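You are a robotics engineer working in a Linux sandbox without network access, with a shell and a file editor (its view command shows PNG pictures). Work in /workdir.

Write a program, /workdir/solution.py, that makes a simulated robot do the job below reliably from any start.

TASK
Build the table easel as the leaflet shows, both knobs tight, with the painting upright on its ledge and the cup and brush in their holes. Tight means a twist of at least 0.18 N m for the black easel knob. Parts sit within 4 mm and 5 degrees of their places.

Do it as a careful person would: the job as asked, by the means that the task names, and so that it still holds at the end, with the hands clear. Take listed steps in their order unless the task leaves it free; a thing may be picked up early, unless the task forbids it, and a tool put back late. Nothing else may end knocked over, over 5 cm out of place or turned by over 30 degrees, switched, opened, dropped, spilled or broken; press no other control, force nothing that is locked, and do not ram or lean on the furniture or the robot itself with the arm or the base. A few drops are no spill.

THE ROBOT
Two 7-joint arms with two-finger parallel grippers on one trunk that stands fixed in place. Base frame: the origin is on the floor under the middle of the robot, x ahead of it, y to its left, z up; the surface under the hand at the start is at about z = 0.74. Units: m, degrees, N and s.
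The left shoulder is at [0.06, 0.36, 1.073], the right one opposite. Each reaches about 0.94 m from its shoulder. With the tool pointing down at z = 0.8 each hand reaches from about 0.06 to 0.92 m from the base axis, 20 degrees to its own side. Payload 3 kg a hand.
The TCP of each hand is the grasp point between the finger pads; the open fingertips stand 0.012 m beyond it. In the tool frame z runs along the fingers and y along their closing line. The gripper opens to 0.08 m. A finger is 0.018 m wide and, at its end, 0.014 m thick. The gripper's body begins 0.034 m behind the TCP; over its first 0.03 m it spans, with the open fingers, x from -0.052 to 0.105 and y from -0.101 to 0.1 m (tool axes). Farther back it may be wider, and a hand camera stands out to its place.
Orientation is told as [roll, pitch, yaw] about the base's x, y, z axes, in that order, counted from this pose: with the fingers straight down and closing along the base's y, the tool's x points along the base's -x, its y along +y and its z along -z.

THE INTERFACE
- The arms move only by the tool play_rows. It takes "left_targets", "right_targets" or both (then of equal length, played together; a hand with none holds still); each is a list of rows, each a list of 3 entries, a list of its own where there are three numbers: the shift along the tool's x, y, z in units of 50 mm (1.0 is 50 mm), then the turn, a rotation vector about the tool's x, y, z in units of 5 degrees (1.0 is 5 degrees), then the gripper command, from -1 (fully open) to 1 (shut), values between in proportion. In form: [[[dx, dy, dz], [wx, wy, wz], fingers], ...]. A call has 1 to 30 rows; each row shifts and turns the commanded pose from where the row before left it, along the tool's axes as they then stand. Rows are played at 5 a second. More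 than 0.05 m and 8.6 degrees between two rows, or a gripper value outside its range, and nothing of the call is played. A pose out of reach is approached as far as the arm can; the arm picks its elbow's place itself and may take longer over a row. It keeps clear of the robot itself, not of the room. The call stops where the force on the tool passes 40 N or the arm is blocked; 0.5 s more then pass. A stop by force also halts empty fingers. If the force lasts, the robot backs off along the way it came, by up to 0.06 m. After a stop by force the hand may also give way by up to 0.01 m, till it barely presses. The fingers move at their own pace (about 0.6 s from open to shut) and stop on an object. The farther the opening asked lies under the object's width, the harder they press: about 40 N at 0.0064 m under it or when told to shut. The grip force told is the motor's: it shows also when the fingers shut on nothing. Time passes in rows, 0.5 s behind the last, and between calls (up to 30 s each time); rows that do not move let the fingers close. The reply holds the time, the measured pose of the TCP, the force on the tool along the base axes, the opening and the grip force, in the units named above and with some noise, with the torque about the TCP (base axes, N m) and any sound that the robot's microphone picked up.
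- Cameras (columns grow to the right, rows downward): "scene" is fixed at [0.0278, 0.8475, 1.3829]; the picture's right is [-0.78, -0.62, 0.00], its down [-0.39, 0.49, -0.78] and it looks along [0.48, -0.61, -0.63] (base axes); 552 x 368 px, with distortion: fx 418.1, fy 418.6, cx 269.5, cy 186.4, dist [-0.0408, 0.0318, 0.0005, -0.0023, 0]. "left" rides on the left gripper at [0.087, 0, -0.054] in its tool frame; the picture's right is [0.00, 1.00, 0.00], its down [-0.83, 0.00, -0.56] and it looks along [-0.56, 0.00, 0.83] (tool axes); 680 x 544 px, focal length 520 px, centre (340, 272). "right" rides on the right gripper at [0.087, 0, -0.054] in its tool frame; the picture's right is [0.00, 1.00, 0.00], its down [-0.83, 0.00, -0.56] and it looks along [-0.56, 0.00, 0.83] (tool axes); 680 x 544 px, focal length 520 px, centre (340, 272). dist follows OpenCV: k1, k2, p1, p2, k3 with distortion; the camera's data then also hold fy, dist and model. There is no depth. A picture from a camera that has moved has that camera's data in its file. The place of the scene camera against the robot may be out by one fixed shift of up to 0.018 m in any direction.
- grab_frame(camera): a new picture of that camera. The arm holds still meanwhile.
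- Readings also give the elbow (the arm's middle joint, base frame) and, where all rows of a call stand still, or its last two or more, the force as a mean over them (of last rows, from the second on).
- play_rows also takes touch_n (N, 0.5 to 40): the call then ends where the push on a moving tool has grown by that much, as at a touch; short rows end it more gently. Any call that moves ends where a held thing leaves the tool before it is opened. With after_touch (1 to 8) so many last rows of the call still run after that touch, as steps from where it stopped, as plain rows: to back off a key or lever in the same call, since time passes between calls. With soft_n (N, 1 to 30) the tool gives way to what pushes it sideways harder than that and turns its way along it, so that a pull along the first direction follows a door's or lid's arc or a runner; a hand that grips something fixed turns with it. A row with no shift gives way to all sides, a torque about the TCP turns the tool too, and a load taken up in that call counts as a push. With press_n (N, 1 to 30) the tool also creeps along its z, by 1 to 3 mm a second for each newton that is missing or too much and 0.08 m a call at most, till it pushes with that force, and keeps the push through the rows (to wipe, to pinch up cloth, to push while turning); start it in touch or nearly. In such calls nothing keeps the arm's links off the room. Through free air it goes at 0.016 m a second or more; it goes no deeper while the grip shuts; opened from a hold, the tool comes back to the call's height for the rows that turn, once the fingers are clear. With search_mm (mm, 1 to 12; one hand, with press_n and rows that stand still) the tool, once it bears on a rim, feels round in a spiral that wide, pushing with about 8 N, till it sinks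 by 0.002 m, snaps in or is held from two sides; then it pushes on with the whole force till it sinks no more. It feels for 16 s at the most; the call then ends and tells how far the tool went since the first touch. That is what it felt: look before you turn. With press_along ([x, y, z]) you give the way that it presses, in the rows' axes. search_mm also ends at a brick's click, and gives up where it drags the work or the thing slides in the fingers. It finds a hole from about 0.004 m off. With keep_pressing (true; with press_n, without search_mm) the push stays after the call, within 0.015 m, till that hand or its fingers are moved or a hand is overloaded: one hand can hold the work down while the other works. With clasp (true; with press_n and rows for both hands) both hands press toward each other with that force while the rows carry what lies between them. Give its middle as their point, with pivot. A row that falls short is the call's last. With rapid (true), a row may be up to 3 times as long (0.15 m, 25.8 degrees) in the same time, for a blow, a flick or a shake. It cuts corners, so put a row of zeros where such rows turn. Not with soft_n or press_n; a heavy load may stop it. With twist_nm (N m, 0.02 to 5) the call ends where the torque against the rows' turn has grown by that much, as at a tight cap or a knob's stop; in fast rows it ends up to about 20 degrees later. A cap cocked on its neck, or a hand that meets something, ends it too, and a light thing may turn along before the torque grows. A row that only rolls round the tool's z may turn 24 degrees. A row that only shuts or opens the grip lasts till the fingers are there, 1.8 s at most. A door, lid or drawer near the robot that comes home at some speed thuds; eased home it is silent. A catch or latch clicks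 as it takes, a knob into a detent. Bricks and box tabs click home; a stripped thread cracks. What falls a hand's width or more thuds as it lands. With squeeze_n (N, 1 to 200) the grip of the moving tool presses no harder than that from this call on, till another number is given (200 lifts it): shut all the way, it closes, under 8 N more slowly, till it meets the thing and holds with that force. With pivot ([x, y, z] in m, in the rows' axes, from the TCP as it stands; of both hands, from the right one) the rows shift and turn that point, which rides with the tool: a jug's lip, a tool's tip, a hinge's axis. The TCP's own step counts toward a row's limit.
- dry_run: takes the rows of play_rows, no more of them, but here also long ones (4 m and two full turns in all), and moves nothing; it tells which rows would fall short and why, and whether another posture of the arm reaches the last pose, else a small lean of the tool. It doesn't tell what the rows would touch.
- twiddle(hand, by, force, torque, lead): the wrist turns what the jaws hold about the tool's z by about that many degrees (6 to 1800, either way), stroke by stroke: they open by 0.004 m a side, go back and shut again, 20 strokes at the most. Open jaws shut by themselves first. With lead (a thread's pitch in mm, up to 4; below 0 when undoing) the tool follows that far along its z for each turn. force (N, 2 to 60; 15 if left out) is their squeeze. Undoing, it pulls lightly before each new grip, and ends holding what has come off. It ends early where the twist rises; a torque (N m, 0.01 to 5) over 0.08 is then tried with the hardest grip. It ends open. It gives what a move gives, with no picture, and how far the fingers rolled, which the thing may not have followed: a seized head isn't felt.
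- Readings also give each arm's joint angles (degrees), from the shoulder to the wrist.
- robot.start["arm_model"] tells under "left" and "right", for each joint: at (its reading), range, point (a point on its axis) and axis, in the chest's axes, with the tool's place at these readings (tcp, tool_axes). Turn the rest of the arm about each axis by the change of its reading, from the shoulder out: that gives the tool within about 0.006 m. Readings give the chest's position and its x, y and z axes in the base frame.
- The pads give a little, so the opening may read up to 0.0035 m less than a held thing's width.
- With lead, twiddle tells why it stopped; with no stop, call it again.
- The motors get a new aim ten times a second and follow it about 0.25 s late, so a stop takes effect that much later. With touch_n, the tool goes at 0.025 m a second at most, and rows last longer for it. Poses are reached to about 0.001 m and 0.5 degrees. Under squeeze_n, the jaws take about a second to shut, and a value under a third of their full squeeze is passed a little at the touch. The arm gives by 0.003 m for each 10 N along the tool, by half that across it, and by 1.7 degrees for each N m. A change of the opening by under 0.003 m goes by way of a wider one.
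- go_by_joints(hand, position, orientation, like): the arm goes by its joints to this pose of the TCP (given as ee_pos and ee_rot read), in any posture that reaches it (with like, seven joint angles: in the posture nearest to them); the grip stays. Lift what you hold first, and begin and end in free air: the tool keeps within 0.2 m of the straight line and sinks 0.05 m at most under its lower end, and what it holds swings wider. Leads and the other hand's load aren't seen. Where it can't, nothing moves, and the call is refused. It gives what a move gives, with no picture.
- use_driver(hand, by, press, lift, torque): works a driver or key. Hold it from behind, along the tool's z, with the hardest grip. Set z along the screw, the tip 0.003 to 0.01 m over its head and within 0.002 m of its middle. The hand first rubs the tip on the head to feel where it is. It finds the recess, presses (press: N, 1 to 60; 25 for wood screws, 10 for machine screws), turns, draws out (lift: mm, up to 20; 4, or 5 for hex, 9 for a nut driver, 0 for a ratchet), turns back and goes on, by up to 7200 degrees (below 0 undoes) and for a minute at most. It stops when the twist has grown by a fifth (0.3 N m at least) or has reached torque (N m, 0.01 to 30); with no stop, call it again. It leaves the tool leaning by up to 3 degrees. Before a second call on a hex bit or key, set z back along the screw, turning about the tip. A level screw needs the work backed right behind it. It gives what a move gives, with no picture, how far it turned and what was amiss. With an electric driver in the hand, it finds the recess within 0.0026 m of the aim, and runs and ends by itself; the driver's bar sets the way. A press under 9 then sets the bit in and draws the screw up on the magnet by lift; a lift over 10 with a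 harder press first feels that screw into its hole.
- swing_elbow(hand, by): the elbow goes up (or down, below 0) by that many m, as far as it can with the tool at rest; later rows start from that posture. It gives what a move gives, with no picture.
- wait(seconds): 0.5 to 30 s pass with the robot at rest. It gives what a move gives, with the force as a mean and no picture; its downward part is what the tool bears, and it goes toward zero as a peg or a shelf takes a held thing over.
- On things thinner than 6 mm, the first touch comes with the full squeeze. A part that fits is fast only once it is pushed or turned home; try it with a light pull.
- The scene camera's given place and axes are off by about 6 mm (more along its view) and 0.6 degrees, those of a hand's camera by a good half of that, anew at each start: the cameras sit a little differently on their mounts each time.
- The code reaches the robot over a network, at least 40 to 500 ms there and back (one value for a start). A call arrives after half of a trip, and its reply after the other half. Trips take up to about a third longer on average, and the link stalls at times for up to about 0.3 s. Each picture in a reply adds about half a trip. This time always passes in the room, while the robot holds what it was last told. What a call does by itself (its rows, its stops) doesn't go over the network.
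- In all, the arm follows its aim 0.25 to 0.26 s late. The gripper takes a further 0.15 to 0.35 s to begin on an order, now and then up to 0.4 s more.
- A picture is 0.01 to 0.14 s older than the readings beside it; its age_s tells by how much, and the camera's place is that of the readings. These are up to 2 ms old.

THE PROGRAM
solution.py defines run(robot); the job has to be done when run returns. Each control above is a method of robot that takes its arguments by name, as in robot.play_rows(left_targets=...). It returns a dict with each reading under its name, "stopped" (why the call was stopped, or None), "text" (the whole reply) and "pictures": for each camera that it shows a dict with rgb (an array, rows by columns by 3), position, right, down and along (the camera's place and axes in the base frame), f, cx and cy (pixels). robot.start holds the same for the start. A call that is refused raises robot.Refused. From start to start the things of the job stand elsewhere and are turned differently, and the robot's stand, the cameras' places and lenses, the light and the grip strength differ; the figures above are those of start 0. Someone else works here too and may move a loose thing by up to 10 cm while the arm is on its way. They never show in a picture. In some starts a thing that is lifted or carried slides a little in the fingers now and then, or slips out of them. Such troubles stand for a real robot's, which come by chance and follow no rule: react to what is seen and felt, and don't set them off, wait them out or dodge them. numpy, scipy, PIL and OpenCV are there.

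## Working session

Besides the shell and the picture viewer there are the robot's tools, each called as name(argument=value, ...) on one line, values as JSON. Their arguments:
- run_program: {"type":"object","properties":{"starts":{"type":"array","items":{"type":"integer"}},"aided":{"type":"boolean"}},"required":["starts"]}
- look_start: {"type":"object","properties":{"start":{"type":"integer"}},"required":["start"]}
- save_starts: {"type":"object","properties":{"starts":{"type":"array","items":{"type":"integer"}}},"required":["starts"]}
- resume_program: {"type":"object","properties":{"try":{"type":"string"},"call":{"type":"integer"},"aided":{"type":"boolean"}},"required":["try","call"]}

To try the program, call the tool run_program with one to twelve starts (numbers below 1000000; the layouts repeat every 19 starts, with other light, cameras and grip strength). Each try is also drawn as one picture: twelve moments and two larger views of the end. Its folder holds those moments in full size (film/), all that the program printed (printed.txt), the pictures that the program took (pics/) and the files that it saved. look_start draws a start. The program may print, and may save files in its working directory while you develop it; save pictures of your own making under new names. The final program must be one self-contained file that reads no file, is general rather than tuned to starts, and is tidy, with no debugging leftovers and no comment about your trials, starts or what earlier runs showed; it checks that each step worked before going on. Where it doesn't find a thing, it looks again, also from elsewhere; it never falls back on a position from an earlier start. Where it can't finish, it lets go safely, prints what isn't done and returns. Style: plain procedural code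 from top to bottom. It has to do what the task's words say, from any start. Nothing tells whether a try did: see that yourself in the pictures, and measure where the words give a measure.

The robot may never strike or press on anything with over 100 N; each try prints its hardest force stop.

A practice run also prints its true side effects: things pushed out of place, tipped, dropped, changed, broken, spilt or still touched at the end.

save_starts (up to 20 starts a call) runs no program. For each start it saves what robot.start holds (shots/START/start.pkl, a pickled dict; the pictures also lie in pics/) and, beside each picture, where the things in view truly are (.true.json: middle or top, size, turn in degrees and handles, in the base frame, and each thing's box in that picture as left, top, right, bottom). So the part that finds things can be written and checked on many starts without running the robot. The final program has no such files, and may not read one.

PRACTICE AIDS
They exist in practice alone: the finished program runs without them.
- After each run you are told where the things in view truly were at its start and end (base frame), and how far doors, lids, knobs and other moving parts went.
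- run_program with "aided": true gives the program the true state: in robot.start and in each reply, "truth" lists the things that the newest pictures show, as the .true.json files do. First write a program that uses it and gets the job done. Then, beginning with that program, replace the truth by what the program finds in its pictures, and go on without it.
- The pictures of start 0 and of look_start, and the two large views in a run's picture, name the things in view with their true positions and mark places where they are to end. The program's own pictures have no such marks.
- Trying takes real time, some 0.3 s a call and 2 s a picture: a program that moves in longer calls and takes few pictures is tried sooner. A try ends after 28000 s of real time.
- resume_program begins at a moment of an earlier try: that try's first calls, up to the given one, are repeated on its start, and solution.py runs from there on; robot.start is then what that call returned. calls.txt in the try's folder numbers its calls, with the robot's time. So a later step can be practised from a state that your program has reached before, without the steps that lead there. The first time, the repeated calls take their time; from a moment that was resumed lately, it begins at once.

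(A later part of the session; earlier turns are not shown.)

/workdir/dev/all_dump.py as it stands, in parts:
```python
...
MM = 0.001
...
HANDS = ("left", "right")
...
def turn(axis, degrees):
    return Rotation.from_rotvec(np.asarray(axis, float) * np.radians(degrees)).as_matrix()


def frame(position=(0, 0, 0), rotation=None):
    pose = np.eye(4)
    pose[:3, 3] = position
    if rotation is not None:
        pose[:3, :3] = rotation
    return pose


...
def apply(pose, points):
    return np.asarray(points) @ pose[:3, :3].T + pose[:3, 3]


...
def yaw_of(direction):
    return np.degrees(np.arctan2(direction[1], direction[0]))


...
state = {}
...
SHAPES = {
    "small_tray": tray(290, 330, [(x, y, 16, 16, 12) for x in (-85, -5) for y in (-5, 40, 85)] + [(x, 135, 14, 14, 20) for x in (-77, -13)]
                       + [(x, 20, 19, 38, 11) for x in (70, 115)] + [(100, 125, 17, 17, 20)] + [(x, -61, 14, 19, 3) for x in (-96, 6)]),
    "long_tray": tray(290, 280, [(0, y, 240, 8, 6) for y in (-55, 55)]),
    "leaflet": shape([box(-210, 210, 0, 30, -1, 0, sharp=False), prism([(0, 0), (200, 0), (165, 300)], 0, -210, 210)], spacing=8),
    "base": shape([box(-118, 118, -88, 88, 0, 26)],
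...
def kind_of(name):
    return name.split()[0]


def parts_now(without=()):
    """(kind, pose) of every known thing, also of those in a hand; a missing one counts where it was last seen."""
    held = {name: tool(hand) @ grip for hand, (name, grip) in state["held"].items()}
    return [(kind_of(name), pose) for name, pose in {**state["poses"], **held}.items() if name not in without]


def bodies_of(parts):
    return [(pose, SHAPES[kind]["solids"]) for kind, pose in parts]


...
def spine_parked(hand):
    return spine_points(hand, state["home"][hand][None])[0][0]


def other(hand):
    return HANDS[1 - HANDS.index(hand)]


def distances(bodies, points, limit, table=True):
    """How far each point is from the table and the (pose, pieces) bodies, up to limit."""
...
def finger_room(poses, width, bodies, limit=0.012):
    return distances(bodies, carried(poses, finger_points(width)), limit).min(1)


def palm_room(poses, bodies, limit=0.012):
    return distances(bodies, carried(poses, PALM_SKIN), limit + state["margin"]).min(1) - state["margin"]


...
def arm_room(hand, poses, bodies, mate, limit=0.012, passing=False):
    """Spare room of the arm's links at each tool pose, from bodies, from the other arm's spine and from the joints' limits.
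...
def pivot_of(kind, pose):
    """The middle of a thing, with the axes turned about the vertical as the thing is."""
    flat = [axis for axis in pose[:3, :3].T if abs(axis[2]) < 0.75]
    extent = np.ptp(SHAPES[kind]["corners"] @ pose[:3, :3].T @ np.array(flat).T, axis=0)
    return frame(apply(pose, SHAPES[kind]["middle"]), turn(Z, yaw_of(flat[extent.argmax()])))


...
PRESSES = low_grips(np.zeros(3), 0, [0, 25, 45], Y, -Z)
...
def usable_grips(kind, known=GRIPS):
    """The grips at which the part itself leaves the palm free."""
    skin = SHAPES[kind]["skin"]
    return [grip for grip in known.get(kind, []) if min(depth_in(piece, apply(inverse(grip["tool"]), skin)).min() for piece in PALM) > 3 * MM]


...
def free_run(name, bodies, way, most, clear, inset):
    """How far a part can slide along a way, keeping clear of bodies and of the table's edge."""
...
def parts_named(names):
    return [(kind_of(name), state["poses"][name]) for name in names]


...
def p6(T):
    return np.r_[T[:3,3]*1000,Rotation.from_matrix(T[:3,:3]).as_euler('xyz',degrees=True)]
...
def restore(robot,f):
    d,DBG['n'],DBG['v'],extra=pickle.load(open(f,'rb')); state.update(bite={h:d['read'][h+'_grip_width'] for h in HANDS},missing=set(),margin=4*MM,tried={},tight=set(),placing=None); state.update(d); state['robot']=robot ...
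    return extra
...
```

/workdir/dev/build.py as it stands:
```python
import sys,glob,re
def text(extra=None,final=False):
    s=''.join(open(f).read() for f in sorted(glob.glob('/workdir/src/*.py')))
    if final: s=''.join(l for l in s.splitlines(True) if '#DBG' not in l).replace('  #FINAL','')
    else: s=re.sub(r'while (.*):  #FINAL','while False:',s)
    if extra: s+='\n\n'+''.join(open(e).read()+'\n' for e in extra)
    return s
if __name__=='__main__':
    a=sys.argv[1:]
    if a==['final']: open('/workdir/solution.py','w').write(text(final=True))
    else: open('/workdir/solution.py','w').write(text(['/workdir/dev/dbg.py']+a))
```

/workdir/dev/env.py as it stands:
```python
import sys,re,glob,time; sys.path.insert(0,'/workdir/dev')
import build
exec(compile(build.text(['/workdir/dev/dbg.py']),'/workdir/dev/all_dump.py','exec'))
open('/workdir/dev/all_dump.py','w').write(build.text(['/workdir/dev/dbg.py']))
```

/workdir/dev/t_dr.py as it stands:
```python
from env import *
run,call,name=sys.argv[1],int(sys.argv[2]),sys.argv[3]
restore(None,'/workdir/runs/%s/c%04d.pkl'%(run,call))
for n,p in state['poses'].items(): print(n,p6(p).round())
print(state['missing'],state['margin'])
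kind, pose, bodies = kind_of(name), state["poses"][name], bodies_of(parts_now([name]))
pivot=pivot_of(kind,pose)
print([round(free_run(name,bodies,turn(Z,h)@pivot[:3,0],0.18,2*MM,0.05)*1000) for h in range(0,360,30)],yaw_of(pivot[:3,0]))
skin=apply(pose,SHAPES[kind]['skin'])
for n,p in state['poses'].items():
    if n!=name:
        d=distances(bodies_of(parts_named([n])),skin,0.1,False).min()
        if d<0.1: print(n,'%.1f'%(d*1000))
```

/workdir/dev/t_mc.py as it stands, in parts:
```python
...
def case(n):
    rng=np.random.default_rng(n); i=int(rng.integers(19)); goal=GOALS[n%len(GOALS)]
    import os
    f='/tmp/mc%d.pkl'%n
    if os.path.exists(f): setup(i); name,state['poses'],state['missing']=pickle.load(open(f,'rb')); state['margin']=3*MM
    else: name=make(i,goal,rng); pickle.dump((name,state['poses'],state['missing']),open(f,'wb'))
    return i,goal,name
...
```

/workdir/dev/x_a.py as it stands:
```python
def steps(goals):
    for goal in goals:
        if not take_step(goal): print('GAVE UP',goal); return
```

```bash
cd /workdir && cat src/70_see.py; cat src/15_hand.py
```

```text
# ---------------------------------------------------------------- measuring close up

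SURVEY = {"left": [(0.42, 0.20), (0.70, 0.22), (0.68, 0.55), (0.42, 0.58)], "right": [(0.42, -0.05), (0.70, -0.05), (0.70, -0.36), (0.42, -0.38)]}
FIXTURES = ["base", "small_tray", "long_tray", "leaflet"]
FOUND = {kind: 0.3 if kind == "leaflet" else 0.4 for kind in RESTS}


def easel_names():
    return [name for name in state["poses"] if name == "base" or name in PLACES]


def parts_named(names):
    return [(kind_of(name), state["poses"][name]) for name in names]


def shown(parts, views, others):
    """How many edge points of some parts the views show."""
    return sum(len(visible_edges(view, parts, others)[0]) for view in views)


def information(view, parts, others, pivot):
    """How sharply a view would tell the six small moves of some parts about a pivot."""
    points, tangents = visible_edges(view, parts, others)
    _, _, gain, weight = edge_courses(view, points, tangents)
    rates = twist_rates(points, gain, pivot)
    return rates.T @ (rates * weight[:, None]) * min(1.0, 100 / max(weight.sum(), 1)) ** 0.5 / 4


def viewpoints(hand, target, ranges, tilts):
    """Clear tool poses from which a hand's camera looks at a point, as (cost, pose), one for each place of the camera."""
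    places = list(itertools.product(ranges, range(0, 360, 24), tilts))
    poses = np.array([eye_pose(hand, target, *place, roll) for place in places for roll in (0, 50, -50, 110, -110, 180)])
    fixed, skin = bodies_of(parts_now()), np.vstack([PALM_SKIN[::4], finger_points(opening(hand))[::5]])
    room = np.min([distances(fixed, carried(poses, skin), 0.04).min(1) - 0.01, arm_room(hand, poses, fixed, spine_now(other(hand)), 0.03),
                   distances(arm_bodies(other(hand)), carried(poses, skin), 0.08, False).min(1) - 0.05], axis=0)
    cost = np.where(room > 0.012, tilt_cost(poses) + 30 * (0.03 - room), np.inf).reshape(len(places), -1)
    return [(row.min(), poses[6 * k + row.argmin()]) for k, row in enumerate(cost) if np.isfinite(row.min())]


def watchful_look(hand):
    """Takes a picture, and makes sure that the easel, if it is in view, has not been moved."""
    view, easel, rest = look(hand), parts_named(easel_names()), parts_now(easel_names())
    if shown(easel, [view], rest) > 150:
        quality = fit(easel, [view], state["poses"]["base"], spread_of(3, 0.7), rest)[1]
        print("    watch %.2f" % quality, view["id"]) if quality < 0.5 else 0  #DBG
        expect("base", quality > 0.42)
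    return view


def survey_point(hand, spots, told_by, known, rates, enough, most):
    """Takes pictures from the most telling of the spots, until the doubt about what rates measure is small enough."""
    mate = arm_bodies(other(hand))
    spots = [(cost, spot, told_by(blank_view(hand, spot, opening(hand), mate))) for cost, spot in spots]
    doubt = lambda told: np.sqrt(np.einsum("ij,jk,ik->i", rates, np.linalg.inv(told), rates).max())
    views, fewest = [], max(0, len(spots) - 12)
    while len(spots) > fewest and len(views) < most and (not views or doubt(known) > enough):
        effort = [1 + 0.12 * cost + 0.4 * gap(spot, tool(hand))[0] + gap(spot, tool(hand))[1] / 800 for cost, spot, _ in spots]
        volume = [np.linalg.det(known + told) ** -0.1 * doubt(known + told) ** 0.5 for _, _, told in spots]
        _, spot, told = spots.pop(np.argmin(np.multiply(effort, volume)))
        if go(hand, spot):
            views.append(watchful_look(hand))
            known = known + told
            print("    view", views[-1]["id"], len(spots), "doubt %.2f" % (doubt(known) / MM))  #DBG
    return views


def corner_rates(corners, pivot, way):
    """How points move across a way with the six small moves about a pivot; along the way counts for less."""
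    return np.vstack([twist_rates(corners, np.tile(axis * (1 - 0.6 * abs(axis @ way)), (len(corners), 1)), pivot) for axis in align(Z, -way).T])


def look_at(hand, name):
    """Takes close pictures of a lying part and refines its pose."""
    kind, pose = kind_of(name), state["poses"][name]
    pivot, others, spread = pivot_of(kind, pose), parts_now([name]), spread_of([3, 3, 2], 3)
    size = np.ptp(SHAPES[kind]["corners"], axis=0).max()
    spots = viewpoints(hand, pivot[:3, 3], (0.2 + 0.4 * size, 0.38), (20, 40))
    views = survey_point(hand, spots, lambda view: information(view, [(kind, pose)], others, pivot), np.diag(spread ** -2),
                         corner_rates(apply(pose, SHAPES[kind]["corners"]), pivot, -Z), 0.0, 2)
    if not views:
        return
    state["poses"][name], quality = refined(kind, pose, views, spread, others, True)
    print("    look_at", name, "%.2f" % quality, p6(inverse(pivot) @ state["poses"][name] @ inverse(pose) @ pivot))  #DBG
    note_fit(views)  #DBG
    expect(name, quality > 0.55)


def expect(name, seen):
    if not seen:
        state["missing"].add(name)
        raise RuntimeError(f"the {kind_of(name)} is not where it was")


def overview():
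    """Pictures of the whole table from above."""
    views = []
    for hand, side in zip(HANDS, (1, -1)):
        park(other(hand))
        for x, y in SURVEY[hand]:
            if go(hand, eye_pose(hand, np.array([x, y, state["table"]]), 0.58, yaw_of((x - 0.06, y - side * 0.36)) - side * 160, 0)):
                views.append(look(hand))
    return views


def views_round(point):
    """Pictures of a spot on the table from three sides."""
    hand = "left" if point[1] > 0.1 else "right"
    hand = other(hand) if hand in state["held"] else hand
    park(other(hand))
    spots, views = viewpoints(hand, np.array([*point[:2], state["table"]]), (0.45,), (22,)), []
    while spots and len(views) < 3:
        eyes = [(spot @ state["bracket"][hand])[:3, 3] for _, spot in spots]
        apart = [min([0.25] + [np.linalg.norm(eye - view["given"][:3, 3]) for view in views]) for eye in eyes]
        _, spot = spots.pop(np.argmax(np.array(apart) - [0.03 * cost for cost, _ in spots]))
        if go(hand, spot):
            views.append(look(hand))
    return views


def find(name):
    """Looks for a thing that has fallen or been moved: round its last place, then all over the table."""
    kind, last, found = kind_of(name), state["poses"][name], [(None, 0.0)]
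    for wide in (False, True):
        views = overview() if wide else views_round(apply(last, SHAPES[kind]["middle"]))
        found += [(search if name in FIXTURES else search_fallen)(name, views)] if views else []
        pose, value = max(found, key=lambda result: result[1])
        print("    find", name, "%.2f" % found[-1][1], None if found[-1][0] is None else p6(found[-1][0]), tz(kind), [view["id"] for view in views])  #DBG
        if value > FOUND[kind] + (0.1 if wide else 0.4) * (name not in FIXTURES):
            for part in easel_names() if name == "base" else [name]:
                state["poses"][part] = pose @ inverse(last) @ state["poses"][part]
            state["missing"].remove(name)
            state["tried"].setdefault(name, []).append(apply(pose, SHAPES[kind]["middle"]))
            note_fit(views)  #DBG
            return
    if name in FIXTURES and name != "leaflet":
        raise RuntimeError(f"the {kind} is not to be found")


def lead_points(goal):
    """The corners of a part that go in first, in its own frame."""
    corners = SHAPES[kind_of(goal)]["corners"]
    ahead = corners @ PLACES[goal]["pose"][:3, :3].T @ PLACES[goal]["way"]
    return corners[ahead > ahead.max() - 3 * MM]


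def easel_views(hand, name, goal, pose, enough):
    """The pictures that best show a part against the easel."""
    part, easel, rest = [(kind_of(name), pose)], parts_named(set(easel_names()) - {name}), parts_now(easel_names() + [name])
    lead, way = apply(pose, lead_points(goal)), state["poses"]["base"][:3, :3] @ PLACES[goal]["way"]
    pivot = frame(lead.mean(0))

    def told_by(view):
        of_part = information(view, part, easel + rest, pivot)
        of_easel = information(view, easel, part + rest, pivot) + np.diag(spread_of(1.5, 0.4) ** -2)
        return of_part - of_part @ np.linalg.solve(of_part + of_easel, of_part)

    spots = viewpoints(hand, pivot[:3, 3], (0.24, 0.32, 0.43), (30, 48, 62, 74))
    return survey_point(hand, spots, told_by, np.diag(spread_of(3, 2) ** -2), corner_rates(lead, pivot, way), enough, 3)


def anchor(views, point, name=None):
    """Follows the easel if it has been shifted, then sets each view's camera right by it, round a point of interest."""
    names = [known for known in easel_names() if known != name]
    rest, middle = parts_now(names), frame(apply(state["poses"]["base"], SHAPES["base"]["middle"]))
    views = [view for view in views if shown(parts_named(names), [view], rest) > 60]
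    if not views:
        return
    move, quality = fit(parts_named(names), views, middle, spread_of([3, 3, 0.01], [0.01, 0.01, 1.5]), rest, play=True)
    print("    easel %.2f" % quality) if quality < 0.55 else 0  #DBG
    expect("base", quality > 0.4)
    state["poses"].update({known: move @ state["poses"][known] for known in names})
    for view in views:
        slip, share = fit(parts_named(names), [view], frame(point), spread_of(1.5, 0.4), rest)
        view["given"] = inverse(slip) @ view["given"]
        print("    anchor", view["id"], "%.2f %.2f" % (quality, share), p6(inverse(middle) @ move @ middle)[[0, 1, 5]], p6(inverse(frame(point)) @ slip @ frame(point)))  #DBG


def look_over_easel():
    middle = apply(state["poses"]["base"], SHAPES["base"]["middle"])
    anchor(views_round(middle), middle)


def refit(name, views, spread):
    """Refines the pose of a part of the easel; tells how well it matched."""
    pose = state["poses"][name]
    move, quality = fit([(kind_of(name), pose)], views, pose, spread, parts_now([name]), play=True)
    state["poses"][name] = move @ pose
    print("    refit", name, "%.2f" % quality, p6(inverse(state["poses"]["base"] @ PLACES[name]["pose"]) @ move @ pose))  #DBG
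    return quality


def fit_load(hand, views):
    """Refines how the part sits in a hand; only if it does not match near there may it have slid or tipped far."""
    name, pose = state["held"][hand][0], load_pose(hand)
    kind, others, best = kind_of(name), parts_now([name]), -1.0
    firm = {"painting": 0.2, "upright": 1, "ledge": 1, "rail": 1, "brush": 1}.get(kind, 0.4)
    observed = shown([(kind, pose)], [view for view in views if view["hand"] != hand], others) > 40
    slides = [(0, 0, 1.5 if observed else 0.5)] + list(itertools.product((0, 7, -7, 14, -14, 22, -22), (0, 8 * MM), [4]))
    for tip, sink, doubt in slides:
        slide = shifted(tool(hand) @ frame(rotation=turn(Y, tip)), -sink * Z) @ inverse(tool(hand))
        spread = spread_of([doubt, min(doubt, 1.3), doubt], [min(doubt, firm), doubt, min(doubt, firm)])
        move, quality = fit([(kind, slide @ pose)], views, tool(hand), spread, others, play=True)
        if quality > best + 0.1:
            best, state["held"][hand] = quality, (name, inverse(tool(hand)) @ move @ slide @ pose)
        print("    slide", tip, sink, "%.2f" % quality) if best <= 0.75 or doubt > 2 else 0  #DBG
        if best > 0.75 or shown([(kind, pose)], views, others) < 60:
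            break
    print("    load", name, "%.2f" % best, p6(inverse(tool(hand)) @ load_pose(hand) @ inverse(pose) @ tool(hand)), *[shown([(kind, pose)], [view], others) for view in views])  #DBG


def measure_load(hand, goal):
    """Measures with both hands' cameras how the part sits in a hand and how its guides stand."""
    name, pose = state["held"][hand][0], load_pose(hand)
    true_load(hand, goal)  #DBG
    views = easel_views(other(hand), name, goal, pose, 0.3 * MM) + [look(hand)]
    anchor(views, apply(pose, lead_points(goal)).mean(0), name)
    for guide in PLACES[goal]["on"]:
        refit(guide, views, spread_of([0.4, 0.4, 0.01], [0.6, 0.6, 1.5]))
    fit_load(hand, views)
    true_load(hand, goal)  #DBG
    note_fit(views)  #DBG


def measure_knob(hand, goal):
    """Finds the stud from two sides, and the knob above it, with the camera of the hand that holds the knob.
    The knob is midway between the fingers, which sets the camera right."""
    name, guide, side = state["held"][hand][0], PLACES[goal]["on"][0], 1 if hand == "left" else -1
    views = [look(hand)]
    travel(hand, min(spun(hand, 80), spun(hand, -80), key=lambda pose: abs(side * (wrist_roll(hand, pose)[1] - EASY_POSTURE[6]) - 50)))
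    views.append(look(hand))
    fits = [fit([("knob", load_pose(hand))], views[1:], tool(hand), spread, parts_now([name]))
            for spread in (spread_of([1.5, 1, 1], 0.3), spread_of([5, 1, 4], [0.3, 8, 0.3]))]
    held = inverse(tool(hand)) @ fits[int(fits[1][1] > fits[0][1] + 0.1)][0] @ load_pose(hand)
    print("    load", name, "%.2f %.2f" % (fits[0][1], fits[1][1]), p6(held @ inverse(state["held"][hand][1])))  #DBG
    aside = Y * apply(held, SHAPES["knob"]["middle"])[1]
    state["held"][hand] = name, shifted(held, -aside)
    for view in views:
        view["given"] = shifted(view["given"], -view["tool"][:3, :3] @ aside)
    pose = state["poses"][guide]
    move, quality = fit([("stud", pose)], views, pose, spread_of([0.01, 0.01, 1], [0.7, 0.7, 0.01]), parts_now([guide]))
    if quality < 0.3:
        anchor(views, load_pose(hand)[:3, 3], name)
        raise RuntimeError("the stud is not where it was")
    state["poses"][guide] = move @ pose
    print("    stud", "%.2f" % quality, p6(inverse(state["poses"]["base"] @ PLACES[guide]["pose"]) @ move @ pose))  #DBG
    true_load(hand, goal)  #DBG
    note_fit(views)  #DBG


# ---------------------------------------------------------------- the robot's own shape (tool frame) and reach

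DOWN = np.diag([-1.0, 1.0, -1.0])
FINGER = [box(-9, 9, 0, 14, -14, 12), prism([(1, -14), (14, -14), (26, -30), (26, -36), (1, -36)], 0, -10.5, 10.5)]
PALM = [prism([(-20, -34), (20, -34), (31, -75), (31, -105), (-31, -105), (-31, -75)], 1, -102, 102),
        box(-52, -20, -16, 16, -90, -45),
        prism([(28, -98), (80, -60), (99, -50), (112, -72), (95, -90), (28, -114)], 1, -17, 17),
        cylinder(46, -215, -105)]
FINGER_SKIN = np.vstack([skin_of(piece, 5 * MM) for piece in FINGER])
PALM_SKIN = np.vstack([skin_of(piece, 9 * MM) for piece in PALM])
LINK = [cylinder(65, -40, 400)]
LINK_RADIUS = 0.06
# The forearm bulges toward the robot's middle: how far aside, and how far back from the wrist.
BULGE = np.array([(0.075, 0), (0.06, 0.07), (0.035, 0.14)])
ARM_SPACING = np.r_[0.205, 0.195, [0.18] * 19]
EASY_POSTURE = np.array([0, -10, 0, 110, 0, 70, -45.0])
COMFORT = [(-110, -75, -70, 34, -100, 0, -360), (110, 100, 70, 170, 100, 180, 360)]

state = {}


def finger_poses(width):
    return [frame(rotation=turn(Z, angle)) @ frame((0, width / 2, 0)) for angle in (0, 180)]


def arm_chain(hand, angles):
    """For rows of joint angles: a point on each joint's axis, the axes, and the tool's poses."""
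    model = state["arm"][hand]
    rotation, shift = np.tile(np.eye(3), (len(angles), 1, 1)), np.zeros((len(angles), 3))
    points, axes = [], []
    for joint in range(7):
        points.append(rotation @ model["point"][joint] + shift)
        axes.append(rotation @ model["axis"][joint])
        step = Rotation.from_rotvec(axes[-1] * np.radians(angles[:, joint] - model["at"][joint])[:, None]).as_matrix()
        rotation, shift = step @ rotation, np.einsum("nij,nj->ni", step, shift - points[-1]) + points[-1]
    poses = np.tile(np.eye(4), (len(angles), 1, 1))
    poses[:, :3, :3], poses[:, :3, 3] = rotation, shift
    return np.stack(points, 1), np.stack(axes, 1), poses @ model["tool"]


def wrist_roll(hand, poses):
    """The tool's spin about the vertical, counted within the wrist's range, and the last joint's angle for it."""
    quaternion = Rotation.from_matrix(poses[..., :3, :3] @ DOWN).as_quat()
    spin = np.degrees(2 * np.arctan2(quaternion[..., 2], quaternion[..., 3]))
    bearing = yaw_of((poses[..., :3, 3] - state["arm"][hand]["point"][0]).T)
    side = 1 if hand == "left" else -1
    roll = wrap(side * (spin - bearing) - EASY_POSTURE[6]) + EASY_POSTURE[6]
    return bearing + side * roll, roll


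def postures(hand, poses, start=None):
    """The joints' angles for tool poses, and how many degrees they have to spare (below zero: out of reach).

    Given start angles, the poses are a path, which the arm follows with the least motion of its joints.
    """
    low, high = state["arm"][hand]["range"].T
    angles = np.tile(EASY_POSTURE if start is None else start, (len(poses), 1))
    if start is None:
        angles[:, 6] = wrist_roll(hand, poses)[1]
    for round_number in range(24):
        aims = poses if start is None else poses[np.arange(len(poses)) * min(round_number + 1, 21) // 21]
        points, axes, tools = arm_chain(hand, angles)
        twist = Rotation.from_matrix(aims[:, :3, :3] @ tools[:, :3, :3].transpose(0, 2, 1)).as_rotvec()
        miss = np.hstack([aims[:, :3, 3] - tools[:, :3, 3], 0.3 * twist])
        rates = np.concatenate([np.cross(axes, tools[:, None, :3, 3] - points), 0.3 * axes], axis=2)
        pull = np.radians(EASY_POSTURE - angles) * (1, 1, 1, 1, 1, 1, 0) * (0.3 if round_number < 16 and start is None else 0)
        wanted = miss - np.einsum("njk,nj->nk", rates, pull)
        normal = rates.transpose(0, 2, 1) @ rates + 4e-4 * np.eye(6)
        change = pull + (rates @ np.linalg.solve(normal, wanted[..., None]))[..., 0]
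        angles = angles + np.degrees(change / np.maximum(1, np.abs(change).max(1, keepdims=True) / 0.35))
    spare = np.minimum(angles - np.maximum(low, COMFORT[0]), np.minimum(high, COMFORT[1]) - angles).min(1)
    return angles, np.where(np.linalg.norm(miss, axis=1) < MM, spare, -90)


def spine_points(hand, angles):
    """For rows of joint angles: points along the arm from its shoulder to the TCP, and points in the forearm's bulge."""
    points, axes, poses = arm_chain(hand, angles)
    knots = [points[:, 0], points[:, 3], points[:, 4], poses[:, :3, 3] - 0.21 * poses[:, :3, 2], poses[:, :3, 3]]
    runs = [a + share * (b - a) for a, b, count in zip(knots, knots[1:], (5, 9, 2, 4)) for share in np.arange(count) / count]
    ways = np.stack([axes[:, 5], axes[:, 4]], 1) * (-1 if hand == "left" else 1) * [[1], [-1]]
    return np.stack(runs + knots[-1:], 1), points[:, 4:5] + BULGE @ ways


def parked(hand):
    return frame((0.34, 0.68 if hand == "left" else -0.68, 1.2), DOWN)
```

```bash
cd /workdir/dev && export OMP_NUM_THREADS=1 OPENBLAS_NUM_THREADS=1; python3 build.py x_a.py 2>&1 | tail -1; cd /workdir; python3 dev/build.py dev/x_a.py; cd dev; cat t_why.py; cat > t_dr2.py <<'E'
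from t_mc import *
def why(name):
    kind, pose, bodies = kind_of(name), state["poses"][name], bodies_of(parts_now([name]))
    skin, pivot, choices = apply(pose, SHAPES[kind]["skin"]), pivot_of(kind, pose), usable_grips(kind)
    print('pose',p6(pose).round(),'height %.0f'%(np.ptp(skin[:,2])*1e3))
    print('runs',[round(free_run(name,bodies,turn(Z,h)@pivot[:3,0],0.18,2*MM,0.05)*1000) for h in range(0,360,30)],yaw_of(pivot[:3,0]))
    for n,p in state['poses'].items():
        if n!=name:
            d=distances(bodies_of(parts_named([n])),skin,0.1,False).min()
            if d<0.06: print('  ',n,'%.1f'%(d*1000),p6(p).round())
    length = np.ptp(skin @ pivot[:3, 0])
    for share in (0,0.2,-0.2,0.35,-0.35,0.45,-0.45):
        spot=apply(pivot, share * length * X)
        top=(*spot[:2], skin[np.linalg.norm((skin - spot)[:, :2], axis=1) < 0.012, 2].max(initial=spot[2]))
        tools=np.array([frame(top, turn(Z, spin)) @ grip["tool"] for spin in range(0, 360, 30) for grip in PRESSES])
        f=finger_room(tools,0,bodies,0.003)>0.000125; p=palm_room(tools,bodies)>0.0005
        a=[arm_room(h,tools,bodies,spine_parked(other(h)))>0.0005 for h in HANDS]
        print(share,np.round(top,3),len(tools),'finger',f.sum(),'palm',p.sum(),'both',(f&p).sum(),'arm',[x.sum() for x in a],'all',[(x&f&p).sum() for x in a])
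if sys.argv[1]=='mc':
    for n in map(int,sys.argv[2:]):
        i,goal,name=case(n); print('== case',n,i,goal); why(name)
else:
    from env import restore
    restore(None,'/workdir/runs/%s/c%04d.pkl'%(sys.argv[1],int(sys.argv[2]))); why(sys.argv[3])
E
ls ../runs/049_start1/c*.pkl | tail -3; grep -E "^[a-zA-Z]" ../runs/049_start1/dev.txt | tail; python3 t_dr.py 049_start1 277 "upright 2" | tail -8
```

```text
from env import *
def why(run,call,goal,name=None):
    restore(None,'/workdir/runs/%s/c%04d.pkl'%(run,call))
    kind=kind_of(goal)
    names=[name] if name else [n for n in state['poses'] if kind_of(n)==kind and n not in PLACES]
    for name in names:
        state['missing'].discard(name)
        print(run,name,p6(state['poses'][name]).round(1),'mid',(apply(state['poses'][name],SHAPES[kind]['middle'])*1000).round())
        t=time.time(); r=plan([name],goal)
        ch=DBG['choices']; sc=costs_of(DBG['starts'][name]); ec=costs_of(DBG['ends'])
        print('  starts',np.isfinite(sc).sum(1),sc.min(1),'ends',np.isfinite(ec).sum(1),ec.min(1),'plan %.1f'%r[0],r[2],p6(r[3]['tool']).round(),'relay' if r[6] is not None else '','%.0fs'%(time.time()-t),flush=True)
        for k in np.argsort(sc.min(0))[:4]:
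            if np.isfinite(sc[:,k]).any(): print('     ',sc[:,k],p6(ch[k]['tool']).round())
        if not np.isfinite(r[0]):
            d=min(drags(name),key=lambda d:d[0],default=None)
            print('   no drag' if d is None else ('   drag %.1f'%d[0],d[1],p6(d[2]).round(),(d[3]/MM).round()))
if __name__=='__main__':
    why(sys.argv[1],int(sys.argv[2]),*sys.argv[3:])
../runs/049_start1/c0277.pkl
../runs/049_start1/c0296.pkl
../runs/049_start1/c0315.pkl
base: the knob slipped out of the fingers
upright right: the upright slipped out of the fingers
upright left: no grip suits the upright
upright left: no grip suits the upright
upright left: no grip suits the upright
upright left: no grip suits the upright
Not done: upright left, brace left, brace right, peg left, peg right, ledge placed, slat low, slat middle, slat high, rail placed, knob left, knob right, painting placed, brush placed, cup placed
upright right [644. 200. 746.   0.   0. 179.]
set() 0.003
[20, 5, 0, 0, 0, 10, 125, 95, 50, 45, 50, 85] 97.58458353377146
base 92.3
long_tray 5.7
leaflet 38.8
ledge 71.4
rail 19.4
```

```bash
cd /workdir/dev && export OMP_NUM_THREADS=1 OPENBLAS_NUM_THREADS=1; python3 t_dr2.py 049_start1 277 "upright 2"; python3 t_why.py 049_start1 277 "upright left"; python3 t_dr2.py mc 5 9 28
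```

```text
pose [ 795.  163.  751. -114.   90.  -16.] height 20
runs [20, 5, 0, 0, 0, 10, 125, 95, 50, 45, 50, 85] 97.58458353377146
   long_tray 5.7 [617. 494. 740.  -0.  -0.  88.]
   leaflet 38.8 [857. 197. 746.  -1.   0. -81.]
   rail 19.4 [635. 340. 746.  25.  -0.  -2.]
0 [0.78 0.27 0.76] 72 finger 72 palm 31 both 31 arm [np.int64(8), np.int64(0)] all [np.int64(0), np.int64(0)]
0.2 [0.78 0.31 0.76] 72 finger 72 palm 27 both 27 arm [np.int64(12), np.int64(0)] all [np.int64(1), np.int64(0)]
-0.2 [0.79 0.23 0.76] 72 finger 72 palm 28 both 28 arm [np.int64(8), np.int64(0)] all [np.int64(1), np.int64(0)]
0.35 [0.77 0.35 0.76] 72 finger 72 palm 25 both 25 arm [np.int64(36), np.int64(0)] all [np.int64(13), np.int64(0)]
-0.35 [0.79 0.2  0.76] 72 finger 72 palm 32 both 32 arm [np.int64(6), np.int64(0)] all [np.int64(0), np.int64(0)]
0.45 [0.77 0.37 0.76] 72 finger 72 palm 24 both 24 arm [np.int64(38), np.int64(0)] all [np.int64(16), np.int64(0)]
-0.45 [0.79 0.17 0.76] 72 finger 72 palm 31 both 31 arm [np.int64(7), np.int64(0)] all [np.int64(1), np.int64(0)]
049_start1 upright 2 [ 795.5  162.9  750.6 -113.7   89.7  -16.1] mid [781. 270. 750.]
  starts [0 0] [inf inf] ends [58 25] [0.12 0.  ] plan inf left [  0.   0. 178. 180. -42. 180.]  1s
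   no drag
== case 5 12 peg right
pose [485.  99. 773. -96.  75.  77.] height 14
runs [140, 150, 180, 70, 80, 180, 180, 5, 0, 0, 0, 175] 173.15555822107518
   base -0.2 [506. 205. 740.   0.   0. -97.]
   small_tray 58.5 [ 485. -109.  740.   -0.   -0.  -90.]
   upright right 5.3 [518. 118. 746.  -0.  -0.  83.]
   brace right 21.2 [530. 116. 766.   0.   0. -97.]
0 [0.49 0.1  0.78] 72 finger 36 palm 4 both 4 arm [np.int64(10), np.int64(14)] all [np.int64(0), np.int64(0)]
0.2 [0.48 0.1  0.78] 72 finger 60 palm 11 both 11 arm [np.int64(10), np.int64(16)] all [np.int64(2), np.int64(4)]
-0.2 [0.49 0.1  0.78] 72 finger 26 palm 3 both 2 arm [np.int64(12), np.int64(14)] all [np.int64(0), np.int64(0)]
0.35 [0.47 0.1  0.78] 72 finger 64 palm 12 both 12 arm [np.int64(10), np.int64(16)] all [np.int64(1), np.int64(4)]
-0.35 [0.5  0.1  0.78] 72 finger 4 palm 2 both 0 arm [np.int64(12), np.int64(14)] all [np.int64(0), np.int64(0)]
0.45 [0.47 0.1  0.78] 72 finger 70 palm 15 both 15 arm [np.int64(14), np.int64(14)] all [np.int64(4), np.int64(4)]
-0.45 [0.51 0.1  0.78] 72 finger 4 palm 2 both 0 arm [np.int64(12), np.int64(16)] all [np.int64(0), np.int64(0)]
== case 9 8 slat high
pose [536.  71. 750.  49.   1. -23.] height 34
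runs [0, 5, 0, 0, 0, 0, 0, 5, 0, 0, 0, 0] -23.073146570338725
   base 12.3 [519. 210. 740.  -0.  -0.   5.]
   small_tray -0.2 [535. -61. 740.   0.  -0. -90.]
   painting 58.1 [670. -16. 746.   0.  -0. -90.]
0 [0.53 0.06 0.77] 72 finger 72 palm 51 both 51 arm [np.int64(44), np.int64(46)] all [np.int64(39), np.int64(40)]
0.2 [0.56 0.04 0.77] 72 finger 72 palm 42 both 42 arm [np.int64(44), np.int64(43)] all [np.int64(30), np.int64(30)]
-0.2 [0.5  0.07 0.77] 72 finger 72 palm 49 both 49 arm [np.int64(44), np.int64(44)] all [np.int64(37), np.int64(36)]
0.35 [0.58 0.04 0.76] 72 finger 72 palm 25 both 25 arm [np.int64(49), np.int64(46)] all [np.int64(17), np.int64(19)]
-0.35 [0.48 0.08 0.77] 72 finger 72 palm 31 both 31 arm [np.int64(48), np.int64(46)] all [np.int64(25), np.int64(21)]
0.45 [0.6  0.03 0.77] 72 finger 72 palm 15 both 15 arm [np.int64(49), np.int64(44)] all [np.int64(8), np.int64(9)]
-0.45 [0.46 0.09 0.77] 72 finger 72 palm 23 both 23 arm [np.int64(46), np.int64(42)] all [np.int64(17), np.int64(14)]
== case 28 12 brush placed
pose [469. 262. 770. -90. -77. 179.] height 8
runs [180, 60, 35, 30, 40, 100, 180, 180, 155, 135, 155, 180] -90.7477910528496
   base -0.2 [506. 205. 740.   0.   0. -97.]
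   upright left 54.7 [538. 286. 746.   0.   0. -97.]
   upright right 35.5 [518. 118. 746.  -0.  -0.  83.]
   peg left 59.8 [539. 296. 802. 123.  90.  26.]
   peg right 48.4 [ 517.  108.  802.   57.  -90. -154.]
   ledge placed 35.7 [528. 202. 809.   0.   0. -97.]
   painting placed 49.1 [492. 206. 820.  -4.   0. -97.]
0 [0.47 0.18 0.77] 72 finger 10 palm 1 both 1 arm [np.int64(3), np.int64(9)] all [np.int64(0), np.int64(0)]
0.2 [0.47 0.15 0.77] 72 finger 8 palm 1 both 1 arm [np.int64(4), np.int64(9)] all [np.int64(0), np.int64(0)]
-0.2 [0.47 0.22 0.77] 72 finger 18 palm 1 both 1 arm [np.int64(3), np.int64(9)] all [np.int64(0), np.int64(0)]
0.35 [0.47 0.13 0.77] 72 finger 8 palm 3 both 3 arm [np.int64(5), np.int64(10)] all [np.int64(0), np.int64(2)]
-0.35 [0.47 0.24 0.77] 72 finger 18 palm 1 both 1 arm [np.int64(4), np.int64(11)] all [np.int64(0), np.int64(0)]
0.45 [0.47 0.12 0.77] 72 finger 8 palm 4 both 4 arm [np.int64(6), np.int64(11)] all [np.int64(0), np.int64(1)]
-0.45 [0.47 0.25 0.77] 72 finger 22 palm 2 both 2 arm [np.int64(4), np.int64(11)] all [np.int64(0), np.int64(0)]
```

```bash
cd /workdir && cat src/55_fallen.py; cat dev/t_plan.py; cat dev/build.py
```

```text
# ---------------------------------------------------------------- finding a part that may lie any way up

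SIDES = Rotation.from_euler("yz", [(np.arccos(1 - (k + 0.5) / 75), 2.39996 * k) for k in range(150)]).apply(Z).astype(np.float32)
COURSES, EDGE_POINTS, FACE_POINTS = 8, 36, 18


def evenly(weights, count):
    """So many places in a row of weights, each as often as its weight says."""
    return np.searchsorted(np.cumsum(weights), (np.arange(count) + 0.5) / count * weights.sum())


def aspects(kind):
    """What a part shows to each of the sides: points on its edges, their neighbours along the edges, and points on its faces,
    all counted from its middle; and how much edge and face that is."""
    model, part, samples, amounts = SHAPES[kind], [(kind, np.eye(4))], [], []
    radius = np.linalg.norm(model["corners"] - model["middle"], axis=1).max()
    net = radius * np.array(list(itertools.product(*[np.linspace(-1.3, 1.3, 61)] * 2, [-1])))
    for side in SIDES:
        eye, behind = model["middle"] + 0.45 * side, model["middle"] + net @ align(Z, side).T
        points, tangents = edges_from(eye, part)
        lengths = (first_hits(eye, points, screens_of(part)) == 1) * np.linalg.norm(np.cross(tangents, side), axis=1)
        hits = first_hits(eye, behind, [(np.eye(4), model["solids"][:RESTS[kind][0]["body"]], 0)])
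        edge, face = evenly(lengths, EDGE_POINTS), evenly(hits < 1, FACE_POINTS)
        samples.append(np.vstack([points[edge], points[edge] + 2 * MM * tangents[edge], eye + hits[face, None] * (behind[face] - eye)]))
        amounts.append((lengths.sum(), (hits < 1).sum()))
    return np.float32(samples - model["middle"]), np.float32(amounts / np.max(amounts, axis=0))


def course_of(along):
    return np.round(np.arctan2(along[..., 1], along[..., 0]) * COURSES / np.pi).astype(int) % COURSES


def clues(view, kind, known):
    """Maps of a view: how far the known things let it see, and what speaks for or against a part's face or edge at each pixel.
    Colours and edges that the known things account for count neither way."""
    camera, (width, height) = camera_of(view), view["size"]
    pixels = np.dstack(np.meshgrid(np.arange(0.5, width, 2), np.arange(0.5, height, 2))).reshape(-1, 2)
    eye, far = camera[:3, 3], apply(camera, np.column_stack([(pixels - view["centre"]) / view["f"], np.ones(len(pixels))]))
    whole = lambda values: cv2.resize(np.float32(values).reshape(height // 2, -1), view["size"], interpolation=cv2.INTER_NEAREST)
    ground = (eye[2] - state["table"]) / np.maximum(eye[2] - far[:, 2], 1e-3)
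    depth = np.minimum(first_hits(eye, far, screens_of(known) + view["screens"]), ground)
    cells = np.clip(to_cells(eye + depth[:, None] * (far - eye)), 0, np.array(MAP_SIZE) - 1).astype(int)
    alike = [part for part in known if part[0] in ("leaflet", "painting") or RESTS[part[0]][0]["colours"][0] == RESTS[kind][0]["colours"][0]]
    explained = whole((first_hits(eye, far, screens_of(alike, 2.5 * MM)) < depth) | (state["top"][cells[:, 1], cells[:, 0]] == 0))
    share = sum(colour_shares(view)[colour] / np.float32(255) for lying in RESTS[kind] for colour in lying["colours"]).clip(0, 1)

    tones = np.cbrt(view["light"] / np.float32(LIGHT_STEPS))
    slopes = np.array([cv2.Sobel(tones, cv2.CV_32F, *order, scale=1 / 8) for order in ((1, 0), (0, 1))])
    steep = [contrast_of(np.tensordot(np.float32(way), slopes, 1)) for way in circle(1, 2 * COURSES)[:COURSES]]
    old_pixels, old_along, _, _ = edge_courses(view, *visible_edges(view, known, []))
    edges = []
    for course in range(COURSES):
        contrast, old = np.maximum(steep[course - COURSES // 2] - steep[course], 0) ** 2, np.zeros((height, width), np.uint8)
        old[tuple(old_pixels[(course_of(old_along) - course + 1) % COURSES < 3].astype(int).T[::-1])] = 1
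        old = cv2.dilate(old, np.ones((7, 7), np.uint8))
        fresh = cv2.dilate(contrast / (contrast + 0.2 ** 2) * (1 - old), np.ones((3, 3), np.uint8))
        edges.append(np.maximum(fresh, 0.3 * old))
    soft = lambda edge, blur: np.int8(100 * cv2.GaussianBlur(cv2.dilate(edge, np.ones((int(blur),) * 2, np.uint8)), (0, 0), blur / 2) - 30)
    return {"view": view, "depth": whole(depth), "face": share * (2 - explained) - 1,
            "edges": {blur: np.array([soft(edge, blur) for edge in edges]) for blur in (7, 5, 3, 1.5)}}


def read_off(maps, layer, local):
    """A map's values at points in the camera's axes, and 0 at those that are hidden; for edges, neighbours follow the points."""
    view = maps["view"]
    pixels = local[..., :2] * (np.float32(view["f"]) / np.maximum(local[..., 2:], np.float32(0.01))) + np.float32(view["centre"] + 0.5)
    course = 0
    if layer.ndim == 3:
        pixels, ahead = np.split(pixels, 2, axis=1)
        course, local = course_of(ahead - pixels), local[:, :pixels.shape[1]]
    (width, height), (columns, rows) = view["size"], np.moveaxis(pixels.astype(int), -1, 0)
    inside = (columns > 0) & (columns < width) & (rows > 0) & (rows < height)
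    index = (rows * width + columns) * inside
    return layer.take(index + course * width * height) * (inside & (local[..., 2] < maps["depth"].take(index) + 4 * MM))


def evidence(all_maps, looks, turns, middles, blur):
    """How much the views speak for a part in each of many poses, given as rotations and middles; a full view counts about 1."""
    (samples, amounts), total = looks, np.zeros(len(turns))
    for maps, batch in itertools.product(all_maps, [slice(first, first + 2000) for first in range(0, len(turns), 2000)]):
        back = inverse(camera_of(maps["view"]))
        axes, origins = np.float32(back[:3, :3] @ turns[batch]), np.float32(apply(back, middles[batch]))[:, None]
        sides = ((origins @ axes)[:, 0] @ SIDES.T).argmin(1)
        local = samples[sides] @ axes.transpose(0, 2, 1) + origins
        total[batch] += amounts[sides, 0] * read_off(maps, maps["edges"][blur], local[:, :-FACE_POINTS]).mean(1) / 100
        total[batch] += amounts[sides, 1] * read_off(maps, maps["face"], local[:, -FACE_POINTS:]).mean(1) * 0.4
    return total


def likely_spots(all_maps, known, last, dice, count):
    """Random points on the table and on the known things, most of them near a last place and where a part's colour shows."""
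    levels = np.full((2, *state["top"].shape), state["table"])
    for kind, pose in known:
        for corners in [apply(pose, piece["corners"]) for piece in SHAPES[kind]["solids"]]:
            covered, top = outline_mask(to_cells(corners), state["top"].shape) > 0, corners[:, 2].max()
            for level in levels[int(top > state["table"] + 0.03):]:
                level[covered] = np.maximum(level[covered], top)
    layer, rows, columns = np.nonzero([state["top"], state["top"] * (levels[1] > levels[0])])
    spots = np.column_stack([MAP_CORNER + CELL * np.column_stack([rows, columns]), levels[layer, rows, columns]])
    hue = sum(read_off(maps, maps["face"], np.float32(apply(inverse(camera_of(maps["view"])), spots + 0.008 * Z))) for maps in all_maps)
    odds = np.exp(np.clip(hue, -4, 3) - np.linalg.norm(spots[:, :2] - last[:2], axis=1) / 0.15)
    return spots[dice.choice(len(spots), count, p=odds / odds.sum())]


def breed(all_maps, looks, turns, middles, size, dice):
    """Improves the best of many poses by ever smaller random steps, and returns the few best."""
    for blur, kept in ((7, 200), (7, 100), (5, 60), (5, 40), (3, 25), (3, 16), (1.5, 10), (1.5, 8)):
        best = np.argsort(-evidence(all_maps, looks, turns, middles, blur))[:kept]
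        steps = dice.normal(size=(kept, 1600 // kept, 6)) * dice.uniform(0, blur * 0.6 * MM, (kept, 1600 // kept, 1))
        steps[:, 0] = 0
        spins = Rotation.from_rotvec(steps[..., 3:].reshape(-1, 3) * 2.5 / np.sqrt(size @ size - size ** 2)).as_matrix()
        turns = (turns[best, None] @ spins.reshape(kept, -1, 3, 3)).reshape(-1, 3, 3)
        middles = (middles[best, None] + steps[..., :3]).reshape(-1, 3)
        values = evidence(all_maps, looks, turns, middles, blur).reshape(kept, -1)
        best = (values.argmax(1) + np.arange(kept) * values.shape[1])[np.argsort(-values.max(1))]
        turns, middles = turns[best], middles[best]
    return [frame(middle, rotation) for middle, rotation in zip(middles[:4], turns)]


def search_fallen(name, views):
    """Like search, for a part that may lie anywhere and any way up."""
    kind, known, dice = kind_of(name), parts_now([name, *state["missing"]]), np.random.default_rng(len(state["tried"].get(name, [])))
    middle, corners = SHAPES[kind]["middle"], SHAPES[kind]["corners"]
    all_maps, looks, results = [clues(view, kind, known) for view in views], aspects(kind), []
    DBG["cands"] = []  #DBG
    for attitude in np.unique([RESTS[kind][0]["rotation"]] + FALLEN[kind], axis=0):
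        spots = likely_spots(all_maps, known, apply(state["poses"][name], middle), dice, 30000)
        tips = dice.normal(size=spots.shape) * dice.choice((0.01, 0.15, 0.7), (len(spots), 1), p=(0.5, 0.3, 0.2))
        turns = (Rotation.from_rotvec(np.outer(dice.uniform(-np.pi, np.pi, len(spots)), Z)) * Rotation.from_rotvec(tips)).as_matrix() @ attitude
        middles = spots - np.outer((turns[:, 2] @ (corners - middle).T).min(1), Z)
        for guess in breed(all_maps, looks, turns, middles, np.ptp(corners, axis=0), dice):
            pose, quality = refined(kind, guess @ frame(-middle), views, spread_of(1.5, 3), known)
            value = evidence(all_maps, looks, pose[None, :3, :3], apply(pose, middle)[None], 1.5)[0]
            DBG["cands"].append((value, quality, pose))  #DBG
            results.append((pose, quality * max(value, 0) ** 0.5 * credit(name, pose)))
    pose, value = max(results, key=lambda result: result[1])
    if kind in ("slat", "rail", "painting") and pose[2, 2] < 0:
        pose = pose @ frame(2 * middle, turn(X, 180))
    return pose @ frame(rotation=turn(Z, 180 * (kind == "painting" and flower_share(pose, views) < 0))), value
from lay import *
def tl(P): return np.degrees(np.arccos(np.clip(-P[2,2],-1,1)))
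def aside(n):
    c,name,hand,grip,s,e,spot=plan_aside([n])
    if np.isfinite(c): print('  aside',n,hand,'%.1f'%c,p6(P[n])[:2],'->',p6(spot)[:3]); P[n]=spot
    else: print('  aside FAIL',n)
for i in map(int,sys.argv[1:]):
    P=setup(i); t=time.time()
    print('start',i,p6(P['base'])[[0,1,5]].round())
    for _ in range(3):
        push=best_push()
        if push is None: break
        for n in push[3]: aside(n)
        P['base']=shifted(P['base'],push[2]); print('  push',push[0],push[2]*1000,'%.1f'%awkwardness(P['base']),'%.0f s'%(time.time()-t))
    for n in ['ledge','rail']+small_things():
        if crowded(n): aside(n)
    steps=list(PLACES); steps[:2]=sorted(steps[:2], key=lambda goal: -(state["poses"]["base"] @ PLACES[goal]["pose"])[:2, 3] @ (1, 0.5))
    for goal in steps:
        k=kind_of(goal); out=''; first=0; worst=0
        for leg in range(3):
            names=[n for n in P if kind_of(n)==k and n not in PLACES]
            c,name,hand,grip,s,e,spot=plan(names,goal)
            if not np.isfinite(c): out+=' FAIL ends '+str({h:round(min(r[0] for r in DBG['ends'][h]),1) for h in HANDS})+str([{h:round(min(r[0] for r in st[h]),1) for h in HANDS} for st in DBG['starts'].values()]).replace('np.float64',''); name=names[0]; break
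            first=c if leg==0 else first; worst=max(worst,s[0],e[0])
            g=grip['tool']; out+=' | %.1f %s %s@%s w%.0f pick %.1f/t%.0f put %.1f/t%.0f%s'%(c,hand[0],name[-1],(g[:3,3]*1000).round().astype(int),grip['width']*1000,s[0],tl(s[1]),e[0],tl(e[1]),' drop%.0f'%(e[3]*1000) if e[3] else '')
            if spot is None: break
            P[name]=spot; out+=' STAND'*int(k=='upright' and spot[2,2]>0.9)
        del P[name]; P[goal]=P['base']@PLACES[goal]['pose']
        print('  %-9s'%goal[:9],out.replace('np.float64','')) if (len(sys.argv)<3 or 'FAIL' in out or 'STAND' in out or first>6.5 or worst>3.4 or (k=='rail' and first>1)) else 0
    print('  %.0f s'%(time.time()-t))
import sys,glob,re
def text(extra=None,final=False):
    s=''.join(open(f).read() for f in sorted(glob.glob('/workdir/src/*.py')))
    if final: s=''.join(l for l in s.splitlines(True) if '#DBG' not in l).replace('  #FINAL','')
    else: s=re.sub(r'while (.*):  #FINAL','while False:',s)
    if extra: s+='\n\n'+''.join(open(e).read()+'\n' for e in extra)
    return s
if __name__=='__main__':
    a=sys.argv[1:]
    if a==['final']: open('/workdir/solution.py','w').write(text(final=True))
    else: open('/workdir/solution.py','w').write(text(['/workdir/dev/dbg.py']+a))
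```

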